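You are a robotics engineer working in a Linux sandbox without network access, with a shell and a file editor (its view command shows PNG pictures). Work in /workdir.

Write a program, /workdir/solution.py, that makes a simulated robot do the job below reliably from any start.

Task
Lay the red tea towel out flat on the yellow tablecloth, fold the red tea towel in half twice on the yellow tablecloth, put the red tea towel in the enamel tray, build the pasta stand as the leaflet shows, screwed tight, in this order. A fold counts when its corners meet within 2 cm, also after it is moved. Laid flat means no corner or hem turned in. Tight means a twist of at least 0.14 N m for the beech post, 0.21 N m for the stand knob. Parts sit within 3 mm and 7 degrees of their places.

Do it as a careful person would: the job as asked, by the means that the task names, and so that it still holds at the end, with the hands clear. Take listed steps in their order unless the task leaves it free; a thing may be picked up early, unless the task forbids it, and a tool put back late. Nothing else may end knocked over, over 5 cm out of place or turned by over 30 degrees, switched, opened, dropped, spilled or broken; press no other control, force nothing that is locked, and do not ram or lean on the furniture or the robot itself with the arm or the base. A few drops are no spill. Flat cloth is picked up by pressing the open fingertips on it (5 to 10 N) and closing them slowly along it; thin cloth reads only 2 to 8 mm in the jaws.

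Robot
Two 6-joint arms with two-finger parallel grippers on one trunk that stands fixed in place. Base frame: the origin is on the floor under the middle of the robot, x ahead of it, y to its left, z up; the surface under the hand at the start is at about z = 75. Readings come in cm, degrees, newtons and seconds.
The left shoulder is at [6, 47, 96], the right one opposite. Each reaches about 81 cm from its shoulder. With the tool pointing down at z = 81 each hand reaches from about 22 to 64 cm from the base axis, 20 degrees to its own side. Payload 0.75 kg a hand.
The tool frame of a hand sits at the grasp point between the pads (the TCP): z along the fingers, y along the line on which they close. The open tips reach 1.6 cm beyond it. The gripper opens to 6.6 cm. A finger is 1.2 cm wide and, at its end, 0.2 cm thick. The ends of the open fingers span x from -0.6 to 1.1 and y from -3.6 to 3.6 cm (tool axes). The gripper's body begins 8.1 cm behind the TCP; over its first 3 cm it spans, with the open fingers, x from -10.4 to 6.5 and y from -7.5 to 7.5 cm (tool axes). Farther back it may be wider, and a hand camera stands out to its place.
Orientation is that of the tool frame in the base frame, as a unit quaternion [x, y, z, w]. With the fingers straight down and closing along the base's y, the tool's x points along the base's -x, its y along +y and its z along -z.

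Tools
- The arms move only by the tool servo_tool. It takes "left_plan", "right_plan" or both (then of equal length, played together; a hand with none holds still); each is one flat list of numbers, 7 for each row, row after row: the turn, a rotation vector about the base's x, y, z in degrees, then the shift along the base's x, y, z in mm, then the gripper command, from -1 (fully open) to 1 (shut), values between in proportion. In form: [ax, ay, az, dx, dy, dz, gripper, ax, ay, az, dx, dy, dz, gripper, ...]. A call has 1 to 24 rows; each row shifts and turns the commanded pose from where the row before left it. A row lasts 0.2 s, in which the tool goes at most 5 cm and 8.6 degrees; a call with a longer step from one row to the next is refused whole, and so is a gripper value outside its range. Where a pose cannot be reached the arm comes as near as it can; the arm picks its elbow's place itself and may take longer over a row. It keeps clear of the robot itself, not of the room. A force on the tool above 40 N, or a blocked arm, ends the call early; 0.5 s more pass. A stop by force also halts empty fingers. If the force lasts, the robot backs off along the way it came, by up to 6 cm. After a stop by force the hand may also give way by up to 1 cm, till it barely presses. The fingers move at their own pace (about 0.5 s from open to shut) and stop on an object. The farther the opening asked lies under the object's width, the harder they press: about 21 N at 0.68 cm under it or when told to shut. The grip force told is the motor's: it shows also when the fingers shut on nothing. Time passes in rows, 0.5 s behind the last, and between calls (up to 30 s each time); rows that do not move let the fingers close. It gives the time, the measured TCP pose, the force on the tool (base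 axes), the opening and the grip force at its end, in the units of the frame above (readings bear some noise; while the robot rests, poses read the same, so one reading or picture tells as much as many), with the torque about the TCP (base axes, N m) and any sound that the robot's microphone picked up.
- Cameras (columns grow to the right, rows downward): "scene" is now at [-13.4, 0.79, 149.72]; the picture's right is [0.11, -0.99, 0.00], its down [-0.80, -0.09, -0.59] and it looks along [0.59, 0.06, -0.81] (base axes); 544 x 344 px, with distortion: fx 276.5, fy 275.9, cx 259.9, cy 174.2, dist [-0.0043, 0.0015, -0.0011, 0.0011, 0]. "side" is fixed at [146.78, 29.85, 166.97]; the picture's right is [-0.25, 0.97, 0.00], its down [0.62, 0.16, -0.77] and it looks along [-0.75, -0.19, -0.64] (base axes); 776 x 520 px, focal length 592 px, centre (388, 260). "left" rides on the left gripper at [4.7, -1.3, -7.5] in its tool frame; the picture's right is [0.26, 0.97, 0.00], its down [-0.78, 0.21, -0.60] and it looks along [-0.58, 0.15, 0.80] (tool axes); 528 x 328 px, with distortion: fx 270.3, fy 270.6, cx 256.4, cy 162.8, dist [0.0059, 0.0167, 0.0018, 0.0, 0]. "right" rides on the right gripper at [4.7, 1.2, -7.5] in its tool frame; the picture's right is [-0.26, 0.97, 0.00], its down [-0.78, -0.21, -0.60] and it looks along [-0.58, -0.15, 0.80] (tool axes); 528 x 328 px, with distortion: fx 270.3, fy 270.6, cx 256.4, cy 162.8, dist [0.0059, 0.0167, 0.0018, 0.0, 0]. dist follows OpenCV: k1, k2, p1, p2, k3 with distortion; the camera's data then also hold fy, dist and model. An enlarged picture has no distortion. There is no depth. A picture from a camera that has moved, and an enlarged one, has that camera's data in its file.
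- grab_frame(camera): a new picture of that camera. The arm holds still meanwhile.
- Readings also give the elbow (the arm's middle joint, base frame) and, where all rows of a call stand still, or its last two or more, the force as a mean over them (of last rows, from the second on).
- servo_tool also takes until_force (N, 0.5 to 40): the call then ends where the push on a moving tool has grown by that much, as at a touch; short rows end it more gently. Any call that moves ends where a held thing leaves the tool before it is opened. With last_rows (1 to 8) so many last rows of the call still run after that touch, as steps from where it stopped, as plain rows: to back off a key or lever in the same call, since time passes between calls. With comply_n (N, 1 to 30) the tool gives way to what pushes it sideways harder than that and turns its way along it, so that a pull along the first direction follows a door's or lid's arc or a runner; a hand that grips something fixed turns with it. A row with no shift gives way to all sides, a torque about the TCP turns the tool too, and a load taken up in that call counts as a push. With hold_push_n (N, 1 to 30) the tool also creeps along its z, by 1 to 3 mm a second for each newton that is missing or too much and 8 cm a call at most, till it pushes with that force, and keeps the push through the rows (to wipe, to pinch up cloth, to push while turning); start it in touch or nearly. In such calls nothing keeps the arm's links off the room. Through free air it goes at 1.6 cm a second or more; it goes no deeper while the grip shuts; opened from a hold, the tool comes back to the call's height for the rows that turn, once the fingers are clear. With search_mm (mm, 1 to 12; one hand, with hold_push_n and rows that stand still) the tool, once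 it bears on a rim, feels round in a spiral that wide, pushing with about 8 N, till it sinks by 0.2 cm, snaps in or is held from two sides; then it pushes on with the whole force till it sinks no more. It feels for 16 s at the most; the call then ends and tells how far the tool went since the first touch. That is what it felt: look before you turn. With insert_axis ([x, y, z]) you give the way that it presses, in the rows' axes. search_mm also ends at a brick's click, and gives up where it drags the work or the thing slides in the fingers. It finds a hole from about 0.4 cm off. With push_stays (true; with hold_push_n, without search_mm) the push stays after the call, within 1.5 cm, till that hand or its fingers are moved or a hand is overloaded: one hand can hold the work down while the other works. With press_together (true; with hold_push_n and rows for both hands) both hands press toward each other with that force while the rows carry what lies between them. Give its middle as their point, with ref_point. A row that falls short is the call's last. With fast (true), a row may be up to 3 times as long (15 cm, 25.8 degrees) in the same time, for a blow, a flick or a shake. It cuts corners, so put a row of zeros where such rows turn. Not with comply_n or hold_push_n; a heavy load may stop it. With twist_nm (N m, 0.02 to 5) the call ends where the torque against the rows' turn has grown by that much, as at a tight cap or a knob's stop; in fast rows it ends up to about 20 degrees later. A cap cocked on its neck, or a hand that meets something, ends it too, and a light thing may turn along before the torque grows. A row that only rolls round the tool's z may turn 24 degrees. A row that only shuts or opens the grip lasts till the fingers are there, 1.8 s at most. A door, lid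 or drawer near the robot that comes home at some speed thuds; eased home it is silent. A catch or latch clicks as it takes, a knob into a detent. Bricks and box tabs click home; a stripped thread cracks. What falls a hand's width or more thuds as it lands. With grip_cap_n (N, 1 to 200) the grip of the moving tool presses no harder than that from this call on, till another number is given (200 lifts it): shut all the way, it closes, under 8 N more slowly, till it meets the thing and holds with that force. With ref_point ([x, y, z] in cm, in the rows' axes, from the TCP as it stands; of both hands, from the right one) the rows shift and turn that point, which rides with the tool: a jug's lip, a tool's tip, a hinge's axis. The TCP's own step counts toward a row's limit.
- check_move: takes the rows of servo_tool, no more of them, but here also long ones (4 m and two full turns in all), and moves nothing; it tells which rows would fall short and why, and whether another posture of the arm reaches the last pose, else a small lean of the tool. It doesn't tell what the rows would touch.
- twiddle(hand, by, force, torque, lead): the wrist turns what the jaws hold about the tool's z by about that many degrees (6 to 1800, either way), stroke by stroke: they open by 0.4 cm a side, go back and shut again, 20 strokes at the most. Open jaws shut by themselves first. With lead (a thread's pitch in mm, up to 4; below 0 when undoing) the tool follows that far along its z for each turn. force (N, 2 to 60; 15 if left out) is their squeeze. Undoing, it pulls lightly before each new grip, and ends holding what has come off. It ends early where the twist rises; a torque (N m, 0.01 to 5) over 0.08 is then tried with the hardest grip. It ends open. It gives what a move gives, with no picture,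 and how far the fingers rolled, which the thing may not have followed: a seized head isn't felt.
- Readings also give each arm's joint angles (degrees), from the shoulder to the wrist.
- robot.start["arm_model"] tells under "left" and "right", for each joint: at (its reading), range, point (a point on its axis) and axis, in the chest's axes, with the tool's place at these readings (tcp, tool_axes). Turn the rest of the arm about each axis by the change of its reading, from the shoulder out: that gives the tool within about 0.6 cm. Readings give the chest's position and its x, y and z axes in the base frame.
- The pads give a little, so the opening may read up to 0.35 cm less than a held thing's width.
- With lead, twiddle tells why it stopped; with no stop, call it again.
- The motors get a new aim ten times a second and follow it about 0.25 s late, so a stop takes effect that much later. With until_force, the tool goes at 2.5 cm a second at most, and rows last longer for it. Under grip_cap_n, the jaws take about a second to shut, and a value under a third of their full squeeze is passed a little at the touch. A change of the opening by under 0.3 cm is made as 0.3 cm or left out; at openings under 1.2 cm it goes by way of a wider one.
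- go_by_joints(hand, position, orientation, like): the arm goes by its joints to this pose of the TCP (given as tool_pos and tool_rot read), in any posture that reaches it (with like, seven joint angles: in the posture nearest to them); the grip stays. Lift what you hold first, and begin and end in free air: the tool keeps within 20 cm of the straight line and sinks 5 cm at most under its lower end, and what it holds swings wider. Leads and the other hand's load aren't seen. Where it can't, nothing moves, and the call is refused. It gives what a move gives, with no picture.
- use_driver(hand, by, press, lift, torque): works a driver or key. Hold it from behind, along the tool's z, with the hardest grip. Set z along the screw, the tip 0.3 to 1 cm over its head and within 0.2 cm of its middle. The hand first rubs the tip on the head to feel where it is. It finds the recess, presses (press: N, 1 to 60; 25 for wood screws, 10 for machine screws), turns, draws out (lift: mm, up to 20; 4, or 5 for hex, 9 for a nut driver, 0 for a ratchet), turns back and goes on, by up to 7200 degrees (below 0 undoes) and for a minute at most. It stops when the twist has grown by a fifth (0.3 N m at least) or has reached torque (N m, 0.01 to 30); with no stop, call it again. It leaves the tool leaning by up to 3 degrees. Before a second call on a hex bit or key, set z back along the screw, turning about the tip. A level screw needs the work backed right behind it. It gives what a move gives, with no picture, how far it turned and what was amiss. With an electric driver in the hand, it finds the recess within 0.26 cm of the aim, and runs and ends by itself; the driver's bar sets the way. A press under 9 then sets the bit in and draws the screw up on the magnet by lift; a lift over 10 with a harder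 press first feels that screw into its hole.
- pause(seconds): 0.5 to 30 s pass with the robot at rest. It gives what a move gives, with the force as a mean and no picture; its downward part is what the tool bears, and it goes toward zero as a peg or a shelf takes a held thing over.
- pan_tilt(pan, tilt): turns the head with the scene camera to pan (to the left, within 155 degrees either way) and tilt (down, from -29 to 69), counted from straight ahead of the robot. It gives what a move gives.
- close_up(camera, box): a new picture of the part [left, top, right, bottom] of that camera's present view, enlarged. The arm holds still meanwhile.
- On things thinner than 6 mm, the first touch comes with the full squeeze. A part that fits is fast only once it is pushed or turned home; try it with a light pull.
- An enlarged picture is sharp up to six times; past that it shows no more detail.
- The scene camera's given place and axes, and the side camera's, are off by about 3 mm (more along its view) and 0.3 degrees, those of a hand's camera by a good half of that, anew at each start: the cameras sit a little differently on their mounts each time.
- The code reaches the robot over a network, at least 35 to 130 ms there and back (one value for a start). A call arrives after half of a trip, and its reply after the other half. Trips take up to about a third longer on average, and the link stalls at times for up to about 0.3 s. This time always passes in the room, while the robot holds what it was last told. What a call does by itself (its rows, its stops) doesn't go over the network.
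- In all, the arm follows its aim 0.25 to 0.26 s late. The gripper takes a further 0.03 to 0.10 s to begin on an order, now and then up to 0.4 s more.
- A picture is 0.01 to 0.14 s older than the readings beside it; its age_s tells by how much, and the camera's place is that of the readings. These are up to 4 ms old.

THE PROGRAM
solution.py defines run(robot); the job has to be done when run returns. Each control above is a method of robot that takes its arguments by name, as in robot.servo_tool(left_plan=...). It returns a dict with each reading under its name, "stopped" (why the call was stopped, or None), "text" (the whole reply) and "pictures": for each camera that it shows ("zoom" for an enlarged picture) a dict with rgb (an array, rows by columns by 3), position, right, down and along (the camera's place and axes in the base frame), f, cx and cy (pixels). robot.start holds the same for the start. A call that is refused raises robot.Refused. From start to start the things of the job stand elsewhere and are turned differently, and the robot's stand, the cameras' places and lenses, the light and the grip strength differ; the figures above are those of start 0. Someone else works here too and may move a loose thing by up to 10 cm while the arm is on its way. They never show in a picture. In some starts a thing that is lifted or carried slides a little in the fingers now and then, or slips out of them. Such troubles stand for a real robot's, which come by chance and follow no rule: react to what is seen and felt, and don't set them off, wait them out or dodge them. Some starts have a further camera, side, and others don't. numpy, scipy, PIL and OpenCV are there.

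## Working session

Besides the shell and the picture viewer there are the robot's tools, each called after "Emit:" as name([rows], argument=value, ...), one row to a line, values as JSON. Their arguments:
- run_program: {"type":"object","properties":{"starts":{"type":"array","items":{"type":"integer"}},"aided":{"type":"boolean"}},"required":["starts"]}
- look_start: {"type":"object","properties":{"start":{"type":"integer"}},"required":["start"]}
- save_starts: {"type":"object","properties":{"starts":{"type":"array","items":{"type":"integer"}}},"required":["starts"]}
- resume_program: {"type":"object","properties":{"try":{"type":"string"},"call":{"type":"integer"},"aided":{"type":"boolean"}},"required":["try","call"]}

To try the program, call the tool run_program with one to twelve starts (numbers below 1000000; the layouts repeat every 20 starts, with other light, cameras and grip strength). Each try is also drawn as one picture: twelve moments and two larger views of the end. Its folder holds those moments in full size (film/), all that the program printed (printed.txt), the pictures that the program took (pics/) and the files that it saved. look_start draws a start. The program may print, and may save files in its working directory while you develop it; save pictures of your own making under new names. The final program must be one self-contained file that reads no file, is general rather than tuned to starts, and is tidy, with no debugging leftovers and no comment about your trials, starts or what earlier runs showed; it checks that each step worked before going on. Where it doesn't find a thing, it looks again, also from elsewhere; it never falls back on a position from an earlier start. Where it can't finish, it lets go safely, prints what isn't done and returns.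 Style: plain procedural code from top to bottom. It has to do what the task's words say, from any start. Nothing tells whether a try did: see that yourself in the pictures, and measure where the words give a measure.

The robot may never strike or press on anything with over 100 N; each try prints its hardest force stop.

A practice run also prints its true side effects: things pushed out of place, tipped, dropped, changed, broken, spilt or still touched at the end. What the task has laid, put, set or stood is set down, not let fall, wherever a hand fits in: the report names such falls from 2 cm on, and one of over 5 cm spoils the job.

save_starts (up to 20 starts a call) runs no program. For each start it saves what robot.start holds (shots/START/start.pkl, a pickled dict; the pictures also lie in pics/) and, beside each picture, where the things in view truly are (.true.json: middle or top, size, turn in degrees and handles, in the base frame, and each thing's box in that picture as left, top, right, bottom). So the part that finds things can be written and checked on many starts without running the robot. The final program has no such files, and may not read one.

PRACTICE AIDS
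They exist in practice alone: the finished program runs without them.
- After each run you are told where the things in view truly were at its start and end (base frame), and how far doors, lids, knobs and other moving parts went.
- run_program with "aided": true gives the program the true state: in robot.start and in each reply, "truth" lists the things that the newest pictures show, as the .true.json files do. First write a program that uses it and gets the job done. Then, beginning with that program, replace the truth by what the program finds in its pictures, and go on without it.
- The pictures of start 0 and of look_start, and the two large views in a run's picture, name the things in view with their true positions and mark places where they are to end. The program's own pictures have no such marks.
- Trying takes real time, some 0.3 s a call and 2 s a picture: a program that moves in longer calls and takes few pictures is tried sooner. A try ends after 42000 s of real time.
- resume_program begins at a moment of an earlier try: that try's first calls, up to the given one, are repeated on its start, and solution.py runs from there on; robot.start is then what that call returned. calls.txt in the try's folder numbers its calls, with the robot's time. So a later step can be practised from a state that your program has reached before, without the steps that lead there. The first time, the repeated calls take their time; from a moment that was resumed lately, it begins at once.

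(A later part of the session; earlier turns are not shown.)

```bash
cd /workdir && sed -n 1,380p src/towel.py
```

```text
# ---------------------------------------------------------------- handling the towel

FINGERTIP = vec(0.35, 0, TIP)
INSET = 1.6  # how far from its ends an edge is held
BITE = {1: 4.7, 2: 3.9}
LEAD = {1: 0.0, 2: 0.4}
SPARE = {1: vec(0.85, 1.45), 2: vec(0.2, 0.2)}
ASKEW = -6
SQUEEZE = 8  # N; a harder grip snags the cloth


def fingertips(hand, point, height, yaw, tilt=None):
    """The tool pose with the fingertips at that height over point, closing across yaw; the fingers lean only as far as the reach asks.

    With a tilt, the hand is tipped away from the robot by that, or by as much as keeps it clear of the robot.
    """
    point = at_height(point, TABLE + height)
    out = bearing(point - shoulder(hand))
    toward = out + wrap(yaw - out, 180) * (height < 1 or tilt is not None)
    least = 3 * max(height - 38, 0) - 3 * max(21 - apart(point, shoulder(hand)), 0) * (1 < height < 15 and tilt is None)
    tipped = LEVEL if tilt is None else rot((0, np.clip(6 * (26.3 - point[0]), tilt, 32), 0))
    for lean in range(32 if hand == "right" and height < 1 else int(least), 84, 2):
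        R = tipped @ rot(lean * heading(toward - 90)) @ tool(yaw)
        if norm(point - R @ (FINGERTIP + 20 * UP) - shoulder(hand)) < REACH - np.clip(1.7 - height / 12, 1, 1.5):
            break
    return point - R @ FINGERTIP, R


def tips(hand):
    p, R = pose(hand)
    return p + R @ FINGERTIP


def yaw_of(hand):
    return bearing(pose(hand)[1][:, 1]) - 90


def on_table(x, y):
    """A place on the tablecloth, counted from the table's edge and from the board with the stand's parts."""
    return vec(S["edge"] + x, S["board"] + y, TABLE)


def approach(goals, opening):
    """Brings the hands to a little above their poses, and makes sure that the towel still lies as last seen."""
    travel({hand: (p - 0.7 * at_height(R[:, 2], 0) + 4 * UP, R) for hand, (p, R) in goals.items()}, TABLE + 8, opening=opening)
    need(not vacated(S["towel"]), "the towel has been moved")


def descend(goals):
    """Lowers the fingertips to their poses 0.7 cm over the towel; leaning fingers slide forward as they press, and stay back by that."""
    reach({hand: (p - 0.7 * at_height(R[:, 2], 0), R) for hand, (p, R) in goals.items()}, 0.4, 2.0)


def hover(goals):
    approach(goals, 0)
    descend(goals)


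def bear(plans, push, **options):
    """Plays rows, {hand: rows}, while the fingertips keep up a push on the cloth."""
    stopped = call("servo_tool", **{hand + "_plan": rows for hand, rows in plans.items()}, hold_push_n=push, insert_axis=[0, 0, -1], **options)["stopped"]
    hs('bear')
    for hand in plans:
        pushed(hand, -UP)
    return not stopped


def press(slopes, push):
    """Presses the open fingertips on the cloth, and turns each hand till its closing line has its slope, {hand: degrees}."""
    for k in range(4):
        lines = {hand: pose(hand)[1][:, 1] for hand in slopes}
        turns = {hand: turn_onto(y, unit(at_height(y, 0)) + np.radians(slopes[hand]) * UP) for hand, y in lines.items()}
        if k and all(norm(rotvec(turns[hand])) < 0.4 and S["force"][hand][2] > 0.7 * push for hand in slopes):
            break
        bear({hand: row((ORIGIN, LEVEL), (ORIGIN, turn), S["grip"][hand], 8 / max(norm(rotvec(turn)), 8)) + still([S["grip"][hand]] * (2 if k else 4))
              for hand, turn in turns.items()}, push, push_stays=True)


def close_along(drifts, push, gentle, lead):
    """Shuts the pressed fingers slowly, those of the gentle hands with less force; each hand goes along by its drift for each cm that they shut."""
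    for _ in range(3):
        start = max(S["opening"][hand] for hand in drifts)
        openings = [start, *np.arange(start - 0.55, 1.2, -0.55), 0]
        plans = {hand: [row((ORIGIN, LEVEL), ((a - max(b, 0.6) + 2 * lead * (a == start)) * drift, LEVEL), max(b, 1.25 * (hand in gentle)))
                        for a, b in zip(openings, openings[1:])] for hand, drift in drifts.items()}
        if bear({hand: sum(rows, []) + [0.0] * 6 + rows[-1][6:] for hand, rows in plans.items()}, push):
            break
    if gentle:
        bear({hand: still([0] * 3) for hand in gentle}, 1.5, grip_cap_n=SQUEEZE)
    S["grip"].update(dict.fromkeys(drifts, 0))


def unjam(hands, most=0.45):
    """Cloth that stands crosswise keeps the jaws from gripping; it falls in line when they open a little and shut again."""
    for _ in range(2):
        jammed = [hand for hand in hands if S["opening"][hand] > most + angle(pose(hand)[1][:, 2], -UP) / 120]
        if jammed:
            bear({hand: still([2.2, 0]) for hand in jammed}, 5)


def closing_along(way, point, hand):
    """The yaw at which a hand's jaws close along a way at that point."""
    return bearing(way) + (90 if angle(way, heading(bearing(point - shoulder(hand)) - 60)) < 130 else -90)


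def edge_off(hand, point, inward):
    """How much farther inward than point the hand's own camera shows the towel's edge."""
    shown = places(np.argwhere(table_map(look(hand))["towel"])) - point
    along = (shown @ inward)[(abs(shown @ np.cross(UP, inward)) < 0.8) & (abs(shown @ inward) < 2.5)]
    off = np.percentile(along, 3) - 0.15 if len(along) > 25 else 0.0
    log('edge off', hand, off, len(along))
    return off * (abs(off) < 1.6)


def gather(edges, layers=1, gentle=(), bite=5.4, lead=0.0, exact=False):
    """Takes the cloth by its edge, {hand: (point, the way inward)}: one finger pins it that far in, and the other sweeps the edge up to that."""
    goals, slopes, gap = {}, {}, min(OPEN - bite, 1.3)
    for hand, (point, inward) in edges.items():
        goals[hand] = fingertips(hand, point + (bite - gap) / 2 * inward, 0.7, closing_along(inward, point, max(edges)))
        slopes[hand] = max(0.8 * layers - 0.3, 0) * np.sign(goals[hand][1][:, 1] @ inward)
    approach(goals, bite + gap)
    descend({hand: (p + (exact and edge_off(hand, *edges[hand])) * edges[hand][1], R) for hand, (p, R) in goals.items()})
    press(slopes, 7)
    hs("pressed"); peek(layers == 2)
    close_along({hand: inward / 2 for hand, (_, inward) in edges.items()}, 7, gentle, lead)
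    need(min(S["opening"][hand] for hand in edges) > 0.15, "a hand did not get hold of the towel")


def rub(points, yaw, tilt=None):
    """Takes the pressed fingertips to their points, {hand: point}."""
    goals = {hand: fingertips(hand, point, 0.7, yaw, tilt) for hand, point in points.items()}
    follow(lines({hand: [(p + (tips(hand)[2] - TABLE - 0.7) * UP, R)] for hand, (p, R) in goals.items()}, 0.9),
           rest=0, hold_push_n=4, insert_axis=[0, 0, -1], push_stays=True)
    for hand in points:
        pushed(hand, -UP)


def stroke(path, turn=0.0):
    """The left hand presses its shut fingertips on the towel and slides it along the path, turning with it."""
    yaws = bearing(path[0] - shoulder("left")) + turn * np.linspace(-0.5, 0.5, len(path))
    hover({"left": fingertips("left", path[0], 0.7, yaws[0])})
    bear({"left": still([0] * 5)}, 4, push_stays=True)
    for point, yaw in [*zip(path[1:], yaws[1:]), (path[-1], yaws[-1])]:
        if apart(point, tips("left")) > 0.7:
            rub({"left": point}, yaw)
            hs('stroked')
    rise(["left"], TABLE + 5, rest=0)


def let_go(*hands, width=5.0):
    S["grip"].update(dict.fromkeys(hands, width))
    call("servo_tool", **{hand + "_plan": still([width]) for hand in hands}, grip_cap_n=200)


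def aside(*hands):
    """Takes hands just out of the scene camera's view of the towel."""
    spots = dict(left=(vec(25, 13, -3), tool(25)), right=(vec(20, 35, -3), tool(70)))
    goals = {hand: (shoulder(hand) + p, R) for hand, (p, R) in spots.items() if hand in hands and norm(shoulder(hand) + p - pose(hand)[0]) > 3}
    if goals:
        travel(goals, TABLE + 9, 4.7)


def let_down():
    """Sets down on the table what the hands may still hold of the towel, and takes them aside."""
    heights = {hand: tips(hand)[2] - TABLE for hand in HANDS if S["grip"][hand] == 0 and S["opening"][hand] > 0.08}
    if max(heights.values(), default=0) > 4.5:
        aside(*(hand for hand in HANDS if hand not in heights))
        by = (on_table(8, 11) - tips(max(heights))) * (max(heights.values()) > 12)
        carry({hand: [fingertips(hand, tips(hand) + by, h, yaw_of(hand)) for h in (height, 3)] for hand, height in heights.items()}, 3)
    if heights:
        let_go(*heights)
    aside(*HANDS)


def see_table():
    return look("scene", box_corners((20, 68), (4, 62), (TABLE,)))


def vacated(outline):
    """Whether bare tablecloth now shows within the outline of a thing."""
    bare = table_map(see_table(), outline[0, 2])["bare"]
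    within = cv2.erode(filled(cells(outline), bare).astype(np.uint8), disc(0.6))
    log('vacated', within[bare].sum() * CELL ** 2)
    return within[bare].sum() * CELL ** 2 > 12


def towel_in(pic):
    """The towel's outline and middle, its corners counter-clockwise from the near right one, and the most that is missing of their tips."""
    shown = table_map(pic)["towel"].astype(np.uint8)
    outline = S["towel"] = places(largest(shown))
    need(len(outline) > 100, "the towel is not to be seen")
    corners = places(four_corners(cells(outline)))
    corners, cut = sharp_corners(outline, np.roll(corners, -np.argmin(corners[:, 0] + corners[:, 1]), 0))
    middle = places(cv2.minMaxLoc(cv2.distanceTransform(shown, cv2.DIST_L2, 3))[3][::-1])
    tw('seen', corners)
    return dict(pic=pic, outline=outline, middle=middle, corners=corners, cut=cut)


def see_towel():
    let_down()
    return towel_in(see_table())


def see_tray():
    let_down()
    tray = tray_in(see_table())
    if not tray:
        park()
        tray = tray_in(look("scene", box_corners((20, 75), (25, 76), (TABLE,))))
    log('tray', tray)
    need(tray, "the tray is not to be seen")
    return tray


def area_in(outline):
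    return cv2.contourArea(outline[:, :2].astype(np.float32))


def same_place(tray, other, within):
    return apart(tray[0], other[0]) < within and abs(wrap(tray[1] - other[1], 180)) < 5 * within


def move_tray(goal):
    """Slides the tray by its wall to the goal, turning it where it is farthest from the board, and notes where it first stood."""
    tray = see_tray()
    if not same_place(tray, goal, 2):
        middle, yaw = min(tray, goal, key=lambda at: at[0][1])
        clear = vec(middle[0], 0.3 * middle[1] + 0.7 * max(tray[0][1], goal[0][1]), TABLE), yaw
        steps = zip(*([*np.linspace(a, b, 5), *np.linspace(b, c, 5)[1:]] for a, b, c in zip(tray, clear, goal)))
        (p, R), *path = [(at_height(middle + heading(yaw + 90) * TRAY[1] / 2, TABLE + RIM + 0.3), tool(yaw)) for middle, yaw in steps]
        travel({"left": (p + 4 * UP, R)}, TABLE + 10, opening=3.4)
        need(not vacated(rectangle(tray[0] + RIM * UP, tray[1], TRAY)), "the tray has been moved")
        reach({"left": (p, R)}, step=1.5)
        S.setdefault("home", tray)
        grip("left", 0)
        carry({"left": path}, 1.2)
        let_go("left", width=3)
        need(same_place(see_tray(), goal, 2), "the tray did not come along")


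def both(steps, step=2.5, exact=False, tilt=None, **options):
    """Both hands carry the towel; each step gives the places of the right and the left fingertips."""
    paths = {hand: [fingertips(hand, pair[k], pair[k][2] - TABLE, bearing(pair[1] - pair[0]) + S["twist"][hand], tilt) for pair in steps]
             for k, hand in enumerate(("right", "left"))}
    need(carry(paths, step, **options), "the towel slipped from a hand")
    for _ in range(2 * exact):
        hs('  exact?')
        paths = {hand: path[-1:] for hand, path in paths.items() if norm(pose(hand)[0] - path[-1][0]) > 0.4}
        need(not paths or carry(paths, 1.0), "the towel slipped from a hand")


def both_tips():
    return np.array([tips("right"), tips("left")])


def raised(pair, x, height):
    """Two places on the table, moved ahead by x and lifted to height; either may differ between the two."""
    return np.c_[pair[:, 0] + x, pair[:, 1], np.zeros(2) + TABLE + height]


def take_edge(towel, inset):
    """Both hands gather the near edge and lift it; the left end may be rolled in, and is taken gently, that far from its side."""
    corners = towel["corners"]
    v = unit(corners[3] - corners[0])
    u = np.cross(v, UP)
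    ahead, beside = (towel["outline"] - corners[0]) @ u, (towel["outline"] - corners[0]) @ v
    right = corners[0] + (INSET + beside[(abs(ahead - 5.4) < 1) & (beside < 4)].max(initial=0)) * v
    gather(dict(right=(right, u), left=(corners[3] - inset * v, u)), 1, ["left"])
    unjam(["right"])
    hs('pinched')
    S["twist"] = {hand: wrap(yaw_of(hand) - bearing(tips("left") - tips("right"))) for hand in HANDS}
    held, back = both_tips(), min(both_tips()[:, 0].min() - S["edge"] - 0.5, 7)
    both([raised(held, -0.5, 1.5)], 1.2, rest=0)
    both([raised(held, -back / 2, 4.5), raised(held, -back, 6)], 1.2, True)


def level_pair(x, y, span):
    return np.array([on_table(x, y), on_table(x, y + span)])


def spread(most):
    """Moves the left hand away from the right one till both feel the pull of the edge between them; returns the span at which it is just taut."""
    way, felt, pull = unit(at_height(tips("left") - tips("right"), 0)), [], np.zeros(2)
    while apart(tips("left"), tips("right")) < most and (pull < (2, 1.2)).any():
        need(not shift("left", 1.0 * way)["stopped"] and min(S["opening"].values()) > 0.08, "the towel slipped from a hand")
        felt.append(vec(S["force"]["right"] @ way, -S["force"]["left"] @ way))
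        pull = felt[-1] - np.median(felt[:-1] or felt, 0)
        hs('spread')
    return apart(tips("left"), tips("right")) - max(pull.min(), 0) / 8 + 0.1


# ---------------------------------------------------------------- laying flat and folding

FLING = ((10, 0.8, 37.5), (20, 1.6, 37.5), (25, 2, 37.2), (25, 2, 34.5), (22, 2, 27), (18, 2, 20), (13, 2, 14), (9, 2, 9), (5, 1.5, 5.5), (1.5, 1.5, 4), (-2, 1.5, 3.8))
TURN = ((27.4, 28), (33.5, 25.3), (37.3, 21), (37.5, 16))


def is_flat(towel):
    short = np.tile(TOWEL, 2) - sides_of(towel["corners"])
    log('flat?', short, towel["cut"], area_in(towel["outline"]) / np.prod(TOWEL))
    return towel["cut"] < 1.2 and short.max() < 2.2 and area_in(towel["outline"]) > 0.9 * np.prod(TOWEL)


def lies_along(towel):
    """Whether the towel lies at about its full length, with a short edge toward the robot."""
    corners = towel["corners"]
    return (sides_of(corners) > (29.5, 0, 25, 11)).all() and abs(bearing(corners[1] - corners[0])) < 45


def tip_of(towel, way):
    """The point of the towel that lies farthest that way, and the way inward from it."""
    outline = towel["outline"]
    tip = outline[np.argmax(outline @ way)]
    return tip, unit(outline[abs(np.linalg.norm(outline - tip, axis=1) - 5) < 1].mean(0) - tip)


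def draw_out(by):
    """Lifts the towel by what the left hand holds and lays it down trailing, that far off its usual place; returns the tip that hung lowest."""
    held, yaw, start = tips("left"), yaw_of("left"), on_table(-1.5, 8) + by
    up = [(held, 3, yaw), (0.7 * held + 0.3 * start, 25, yaw), (0.2 * held + 0.8 * start, 46, 90), (start, 46, 90)]
    for way in (up, [(start + run * heading(8), 46 - 0.9 * run, 100) for run in (23, 47)]):
        need(carry({"left": [fingertips("left", *at) for at in way]}, rest=4), "the towel slipped from the hand")
    hs('rope')
    return tip_of(towel_in(see_table()), heading(190))


def take_diagonal(towel):
    """Gets two opposite corners out of a heap: what hangs lowest is a corner, and what hangs lowest from a corner is the opposite one."""
    way, by, goal = heading(np.random.uniform(-60, 20)), ORIGIN, on_table(4, 2)
    gather(dict(left=(towel["middle"] - 2.4 * way, way)), 0, HANDS, 5.7)
    for k in range(7):
        tip, inward = draw_out(by)
        if k == 0 or apart(tip, tips("left")) < 36 + 4 * (S["opening"]["left"] > 0.33):
            gather(dict(left=tip_of(see_towel(), heading(190 + 35 * (-1) ** k))), 1, HANDS)
            by = ORIGIN
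        elif apart(tip, goal) > 3:
            by = by + goal - tip
        else:
            return gather(dict(right=(tip, heading(np.clip(bearing(inward), -10, 12)))), 1, HANDS)
    raise Failed("no corner of the towel came free")


def take_corners(towel):
    """Lays the towel down from its diagonal, which shows its other corners, and takes the one next to the right hand's."""
    take_diagonal(towel)
    hs('pinched')
    S["twist"] = dict.fromkeys(HANDS, 0)
    ways = dict(right=((tips("right"), 4), (on_table(6, 4), 26), (on_table(4.5, 2.5), 31)), left=((on_table(41, 14), 8), (on_table(36, 20), 26), (on_table(24, 34), 31)))
    need(carry({hand: [fingertips(hand, *at, 95) for at in way] for hand, way in ways.items()}), "the towel slipped from a hand")
    both([raised(level_pair(4.5, 2.5, 39), 0, 31)], rest=5)
    sv('diag')
    both([raised(level_pair(4.5, 2.5, span), x, height) for span, x, height in ((39, 0, 25), (39, 9, 14), (33, 17, 6))])
    let_go("left")
    aside("left")
    gather(dict(left=tip_of(towel_in(see_table()), heading(215))), 1, HANDS)
    hs('pinched')
    need(carry({"left": [fingertips("left", tips("left") + vec(4, 3, 0), 8, 100)]}), "the towel slipped from the hand")


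def fling_out():
    """Hangs the towel by the edge that the hands hold and swings it out onto the tablecloth, so that this edge falls over the table's."""
    pair = level_pair(3.7, 3, min(apart(*both_tips()) - 0.5, 19))
    both([raised(pair, 8, 14), raised(pair, 8, 28), raised(pair, 0, 37.5)], 3.5)
    pair[1] = pair[0] + vec(-1, spread(TOWEL[1] - 3.5), 0)
    both([raised(pair, 0, 37.5)], 1.5)
    call("pause", seconds=1.0)
    hs('hang'); tw('hang', None, 0)
    both([raised(pair + vec(0, y, 0), x, height) for x, y, height in FLING], 14.5, fast=True)
    let_go(*HANDS)
    attempt(draw_up, TOWEL[0])


def draw_on(corners, by):
    """Draws the towel away from the robot by the middle of its far edge."""
    start = corners[1:3].mean(0) - 1.5 * np.cross(unit(corners[2] - corners[1]), UP)
    stroke([start, start + np.clip(by, 2, 12) * heading(0)])
```

```bash
cd /workdir && sed -n 380,710p src/towel.py
```

```text
def draw_up(length):
    """Draws the towel's near edge up over the table's edge, which turns out hems and corners."""
    corners = see_towel()["corners"]
    draw_on(corners, S["edge"] + 2.5 + length * unit(corners[2] - corners[1])[1] - corners[1:3, 0].min())


def inside_corner(corners, k):
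    return corners[k] + 2 * (unit(corners[k - 1] - corners[k]) + unit(corners[k - 3] - corners[k]))


def bring_near():
    """Slides the towel till both hands can take its near edge, and returns what is seen of it then."""
    goal = on_table(3.2, 2.6)
    for _ in range(5):
        towel = see_towel()
        corners = towel["corners"]
        if corners[::3, 0].min() < goal[0] - 1.9:
            draw_on(corners, goal[0] + 1 - corners[::3, 0].min())
        elif apart(corners[0], shoulder("right")) > apart(goal, shoulder("right")) + 1.5 or corners[0, 1] < goal[1] - 1.6:
            leading = 3 * (bearing(goal - corners[0]) % 360 < 150)
            stroke(inside_corner(corners, leading) + np.array([ORIGIN, goal - corners[0]]), -np.clip(bearing(corners[1] - corners[0]), -35, 35))
        else:
            return towel
    raise Failed("the towel is not where both hands reach it")


def lay_flat():
    """Shakes the towel out by its near edge; if that is not free, or six such shakes have not helped, by two corners."""
    towel = see_towel()
    if not (lies_along(towel) and is_flat(towel)):
        S["shakes"] = (S.get("shakes", 0) + 1) % 7 * lies_along(towel)
        if S["shakes"]:
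            take_edge(bring_near(), 4.2 if S["shakes"] in (3, 5) else 2.2)
        else:
            take_corners(towel)
        fling_out()
        towel = see_towel()
        need(lies_along(towel) and is_flat(towel), "the towel does not lie flat")
    checkpoint('flat')
    return towel


def slide(corners, goal, turn):
    """Strokes the towel till its far right corner is at goal; the fingers press where that also turns it by about that much."""
    middle, best = corners.mean(0), (np.inf, None)
    inner = np.array([inside_corner(corners, k) for k in range(4)])
    for start in np.linspace(np.linspace(inner[0], inner[1], 17), np.linspace(inner[3], inner[2], 17), 25).reshape(-1, 3):
        end, arm = goal + rot(turn * UP) @ (start - corners[1]), start - middle
        off = np.radians(wrap(bearing(end - start) - bearing(arm)))
        turned = off - 2 * np.arctan(np.tan(off / 2) * np.exp(-norm(end - start) * norm(arm) / (norm(arm) ** 2 + (0.29 * apart(*corners[::2])) ** 2)))
        ahead = ((corners - start) @ unit(end - start)).max()
        cost = abs(np.degrees(turned) - turn) + 0.7 * max(ahead - 12, 0) + 0.05 * ahead + max(apart(start, shoulder("left")) - 55, 0)
        if end[0] > S["edge"] + 2.2 and cost < best[0]:
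            best = cost, [start, end]
    log("slide", turn, best[0], *np.ravel(best[1] or [])[[0, 1, 3, 4]])
    need(best[1], "the towel cannot be slid into place")
    stroke(best[1], np.clip(turn, -35, 35))


def push_out(length):
    """Slides the towel out over the table's edge, a little askew, till the right hand reaches its far edge; returns what is seen of it then."""
    for _ in range(6):
        towel = see_towel()
        corners = towel["corners"]
        yaw = bearing(corners[2] - corners[1]) - 90
        centre = shoulder("right") + 2.3 * heading(yaw) + 11 * heading(yaw + 90)
        goal = on_table(0, 0.9)
        goal[0] = min(centre[0] + np.sqrt(max((REACH - 2.3) ** 2 - (goal[1] - centre[1]) ** 2, 0)), S["edge"] + 0.7 * length)
        lying = (goal[0] - S["edge"] + (corners[2, 0] - corners[1, 0]) / 2) / heading(yaw)[0]
        log('out', yaw, goal, lying / length, apart(corners[1], centre))
        if abs(yaw + 3) > 9 or corners[1, 0] > goal[0] + (17 if lying > 0.46 * length else 5):
            slide(corners, on_table(np.clip(corners[1, 0] - S["edge"] - 11, 0.78 * length, length + 2), 0.9), ASKEW - yaw)
        elif corners[1, 0] > goal[0] + 5:
            slide(corners, goal - vec(0.3, 0.7, 0), np.clip(ASKEW - yaw, -4, 0))
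        elif apart(corners[1], centre) > REACH - 1.3 or corners[1, 1] < S["board"]:
            stroke(inside_corner(corners, 1) + np.array([ORIGIN, goal - corners[1]]))
        else:
            return towel
    raise Failed("the towel is not where both hands reach it")


def sides_at(towel, back):
    """Where the towel's right and left side are, that far from its far edge."""
    corners, outline = towel["corners"], towel["outline"]
    v = unit(corners[2] - corners[1])
    across = outline[abs((outline - corners[1]) @ np.cross(UP, v) - back) < 1]
    right = (across - corners[1:3].mean(0)) @ v < 0
    need(right.any() and not right.all(), "the towel's sides are not to be seen")
    return np.array([across[right].mean(0), across[~right].mean(0)])


def take_far_edge(towel, length, layers):
    """Both hands gather the far edge at its ends and draw the near end up onto the table by it; returns the span between them."""
    corners = towel["corners"]
    v = unit(corners[2] - corners[1])
    inward = np.cross(UP, v)
    pair = corners[1] + np.outer((sides_at(towel, 3) - corners[1]) @ v + vec(INSET, -2 * INSET), v)
    for point in pair:
        point += inward * (((towel["outline"] - point) @ inward)[abs((towel["outline"] - point) @ v) < 0.7].min() - 0.1)
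    log('planned', pair[:, :2].ravel())
    gather(dict(right=(pair[0], inward), left=(pair[1], inward)), layers, bite=BITE[layers], lead=LEAD[layers], exact=True)
    hs('shut'); peek(layers == 2)
    if layers == 1:
        unjam(HANDS)
    else:
        unjam(["left"], 0.95)
        follow(lines({hand: [(pose(hand)[0] + 0.5 * UP, pose(hand)[1])] for hand in HANDS}, 0.13))
        hs('bear'); peek(True)
    hs('pinched'); tw('pinched'); log('lean', angle(pose('right')[1][:, 2], -UP))
    S["twist"] = dict.fromkeys(HANDS, 0)
    span = min(apart(*pair), (tips("left") - tips("right")) @ v + 0.3)
    pair = level_pair(0, INSET + 1.2, span)
    both([raised(both_tips(), 0.5, 1.5), raised(both_tips(), 2, 5), raised(pair, 0.85 * length - 1.8, 0.2 * length + 5.4)], 1.2, True)
    both([raised(pair, length / 2 + 6, 0.32 * length)], 1.2)
    S['span'] = span; checkpoint('drawn%d' % layers)
    return span


def near_corners():
    """The corners of the end that trails from the hands."""
    outline = towel_in(see_table())["outline"]
    return np.array([outline[outline @ way < (outline @ way).min() + 0.15].mean(0) - 0.2 * way for way in (heading(40), heading(-45))])


def lower_half(pair):
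    """How far the towel's near edge and its crease lie ahead of two places, or None."""
    m, v = table_map(see_table()), unit(pair[1] - pair[0])
    u, beside = np.cross(v, UP), np.arange(-2, apart(*pair) + 3, 0.3)
    found = []
    for ahead, beyond in ((np.arange(4, -7, -0.1), ~m["towel"]), (np.arange(8, 25, 0.1), m["bare"])):
        grid = cells(pair[0] + beside[:, None, None] * v + ahead[:, None] * u)[..., ::-1]
        towel, beyond = (sample(mask.astype(np.float32), grid) > 0.5 for mask in (m["towel"], beyond))
        rows, steps = np.nonzero(towel[:, :-18] & towel[:, 10:-8] & ~towel[:, 11:-7] & beyond[:, 14:-4] & beyond[:, 18:])
        if len(rows) < 12:
            return None
        line = least_squares(lambda c: np.polyval(c, beside[rows]) - ahead[steps + 10], (0, 0), loss="soft_l1", f_scale=0.2).x
        found.append(np.polyval(line, (0, apart(*pair))))
    return found


def swing_over(span, length, aside_by, tilt, spare):
    """Carries the edge that the hands hold over the end that trails from them, anew with a wider or narrower swing till the crease is at half the length."""
    near = near_corners()
    hs('drawn'); tw('drawn'); errs('drawn'); log('near', near[:, :2].ravel(), 'span', span)
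    v = unit(near[1] - near[0])
    pair, u = near[1] - np.outer(2 * INSET + aside_by + vec(span, 0), v), np.cross(v, UP)
    radii = length / 2 - 6.5 + 1.5 * spare
    for _ in range(3):
        arc = [(length / 2 - radii * heading(a)[0], np.maximum((radii - 0.8) * heading(a)[1], 1.6)) for a in (85, 62, 40, 20, 0)]
        both([raised(pair + np.outer(along, u), 0, height) for along, height in arc], 1.2, True, tilt)
        edge, crease = lower_half(pair) or (np.zeros(2), length / 2 - spare)
        pair = pair + np.outer(edge, u)
        excess = crease + spare - edge - length / 2
        log('SWING', radii, 'edge', edge, 'excess', excess, 'along', (both_tips() - pair) @ u)
        if (abs(excess) < (0.7, 0.45)).all():
            break
        radii = np.clip(length / 2 - (both_tips() - pair) @ u + np.where(excess > 0, 1.7, 1.3) * excess, length / 2 - 9, length / 2 - 2)
    hs('low'); tw('low')
    let_go(*HANDS, width=3.2)


def turn_out_hem():
    """The edge that was held lies rolled up; it unrolls when both hands slide the folded towel out over the table's edge and back."""
    for _ in range(4):
        towel = see_towel()
        errs('released'); checkpoint('released')
        corners, sides = towel["corners"], sides_at(towel, 3.5)
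        pair = sides + np.outer((2.3, -0.13 * apart(*sides)), unit(sides[1] - sides[0]))
        if apart(pair[0], shoulder("right")) < REACH + 10.8:
            break
        stroke(inside_corner(corners, 0) + np.array([ORIGIN, on_table(0.8, 1.2) - corners[0]]))
    hover({hand: fingertips(hand, point, 0.7, 90) for hand, point in zip(("right", "left"), pair)})
    bear({hand: still([0] * 5) for hand in HANDS}, 4, push_stays=True)
    errs('pressed')
    for x in (1.3, 14.5):
        rub(dict(zip(("right", "left"), level_pair(x, 3.8, apart(*pair) + 0.7))), 90, 0)
        hs('slid'); tw('slid')
    rise(HANDS, TABLE + 5, rest=0)


def measures(towel, *size, within=2.5):
    """The towel, which has to have that length and width."""
    log('sides', sides_of(towel["corners"]), towel["cut"], area_in(towel["outline"]) / np.prod(size)); errs('now')
    need(abs(sides_of(towel["corners"]) - np.tile(size, 2)).max() < within, "the towel does not lie evenly")
    return towel


def even_up(corner, yaw, wide=5.0, by=2.2, slope=5, skew=15, inset=0.1):
    """The outer layer has the longest way round the crease and ends short: one finger pins what shows beyond it, and the other draws it up to that."""
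    way, v, floor = heading(yaw + skew), heading(yaw - 90), corner[2] - TABLE
    pin = corner + 4 * v
    travel({"left": fingertips("left", pin + 1 * way, floor + 4, yaw - 90 + skew, 0)}, TABLE + 8, opening=wide)
    red = places(np.argwhere(table_map(look("left"), corner[2] + 0.3)["red"]), corner[2])
    red = red[(np.linalg.norm(red - pin, axis=1) < 8) & (red[:, 0] > S["edge"] + 1)]
    need(len(red) > 100, "the towel's corners are not to be seen")
    pin = pin + (np.percentile((red - pin) @ v, 1.5) + 4) * v
    pin = pin + (np.percentile(((red - pin) @ heading(yaw))[abs((red - pin) @ v) < 1.7], 1.5) + inset) * way
    log('pin', pin, 'centre', pin + (wide / 2 + 0.15) * way); errs('BEFORE'); tw('before')
    for height in (2.5, 0.6):
        reach({"left": fingertips("left", pin + (wide / 2 + 0.15) * way, floor + height, yaw - 90 + skew, -slope)}, 0.3, 1.5)
    hs('down')
    press({"left": slope}, 6)
    hs('pressed')
    S["grip"]["left"] = wide - by
    bear({"left": sum((row((ORIGIN, LEVEL), (-by / 8 * way, LEVEL), wide - by * k / 4) for k in range(1, 5)), [])}, 6)
    hs('pinched')
    shift("left", 2.5 * UP + 0.6 * way, rest=0)
    errs('JOGGED')


def fold_once():
    """Lays the towel's far half over its near one."""
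    length, width = TOWEL
    measures(see_towel(), length, width)
    swing_over(take_far_edge(push_out(length), length, 1) - 0.4, length, 0.5, -20, SPARE[1])
    turn_out_hem()


def fold_again():
    """Folds the doubled towel in half; the outer layer has the longer way round the crease."""
    length, width = TOWEL[1], TOWEL[0] / 2
    measures(see_towel(), length, width)
    swing_over(take_far_edge(push_out(length), length, 2), length, -0.2, 9, SPARE[2])
    turn_out_hem()


def turn_round():
    """Drags the once folded towel round by the left end of its crease, till its right side faces the robot."""
    corners = measures(see_towel(), TOWEL[0] / 2, TOWEL[1], within=4.5)["corners"]
    stroke([inside_corner(corners, 2), *(on_table(*at) for at in TURN)], -60)


def pat(corner, inward):
    """Presses down a corner that a grip has left curled up."""
    yaw, floor = bearing(corner - shoulder("left")), corner[2] - TABLE
    travel({"left": fingertips("left", corner + 3 * inward, floor + 3.5, yaw, 0)}, TABLE + 8, opening=0, rest=0)
    for far in (2.6, 1.5):
        carry({"left": [fingertips("left", corner + at * inward, floor + height, yaw, 0) for at, height in ((far + 0.5, 2), (far, 0.9))]}, 1.0, 0)
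        bear({"left": still([0] * 3)}, 3)
        hs('pat')
    rise(["left"], TABLE + 5, rest=0)
    errs('PATTED')


def pat_corners(*which):
    corners = see_towel()["corners"]
    for k in which:
        pat(corners[k], unit(inside_corner(corners, k) - corners[k]))


def see_packet():
    """The corners of the twice folded towel."""
    towel = see_towel()
    size = np.sort(cv2.minAreaRect(towel["outline"][:, :2].astype(np.float32))[1])
    log('packet', size); errs('now')
    need(abs(size - np.sort(TOWEL) / 2 - 0.5).max() < 3, "the towel is not folded evenly")
    return towel["corners"]


def even_up_in_tray():
    middle, yaw = see_tray()
    for _ in range(3):
        even_up(middle - 7 * heading(yaw - 90) + 9.5 * heading(yaw) + 0.4 * UP, yaw - 90)


def line_up_tray():
    """Brings the tray's long side up to the crease of the folded towel."""
    corners = see_packet()
    move_tray((vec(corners[:, 0].max() + 4 + TRAY[1] / 2, max(corners[1:3, 1].mean(), S["board"] + TRAY[0] / 2 + 1), TABLE), 90))


def draw_into_tray(bite=5.7, high=6, end=3.3):
    """Gathers the folded towel by the middle of its crease and draws it in over the rim."""
    corners, (middle, yaw) = see_packet(), see_tray()
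    out, ahead = np.cross(unit(corners[2] - corners[1]), UP), heading(yaw - 90)
    errs('START')
    gather({"left": (corners[1:3].mean(0), -out)}, 4, bite=bite, lead=0.8)
    hs('pinched')
    unjam(["left"])
    hs('pinched'); errs('GATHERED')
    start, held = tips("left"), yaw_of("left")
    turned = held + wrap(bearing(ahead) - bearing(out))
    up = [(start + 0.5 * out, 2, held), (middle - 15 * ahead, high, turned)]
    over = [(middle + by * ahead, height, turned) for by, height in ((-5, high), (end - 1.5, high - 1.5), (end, 2.4))]
    for path in (up, over):
        need(carry({"left": [fingertips("left", *at) for at in path]}, 1.2), "the towel slipped from the hand")
        hs('carried'); tw('carried'); errs('CARRIED')
    let_go("left", width=2.6)
    shift("left", 2.5 * ahead + (TABLE + 2.2 - tips("left")[2]) * UP, step=1.0, rest=0)
    hs('pushed'); errs('PUSHED'); tw('pushed')
    middle, yaw = see_tray()
    outline = places(largest(table_map(see_table(), TABLE + 1)["towel"]))
    tw('in'); errs('IN'); sz('in', middle, 13); log(abs((outline - middle) @ rot(yaw * UP)).max(0))
    need(len(outline) and (abs((outline - middle) @ rot(yaw * UP))[:, :2] < vec(*TRAY) / 2 + 1.8).all(), "the towel is not in the tray")


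def fold_and_stow():
    attempt(lay_flat, tries=8)
    attempt(fold_once)
    checkpoint('fold1')
    attempt(turn_round)
    attempt(pat_corners, 2, 3)
    checkpoint('turned')
    attempt(fold_again)
    checkpoint('fold2')
    attempt(line_up_tray)
    checkpoint('lined')
    attempt(draw_into_tray)
    checkpoint('in')
    attempt(even_up_in_tray)


def tidy_towel():
    """Slides the tray aside to make room for the towel's steps, and back after them."""
    let_down()
    S["edge"], S["board"] = free_area(table_map(see_table(), TABLE))
    log('edge', S["edge"], S["board"])
    attempt(move_tray, (on_table(24, TOWEL[1] + 10.7 + TRAY[1] / 2), 0))
    try:
        attempt(fold_and_stow, tries=2)
    finally:
        if "home" in S:
            attempt(move_tray, S["home"])
    checkpoint('towel'); errs('END')
```

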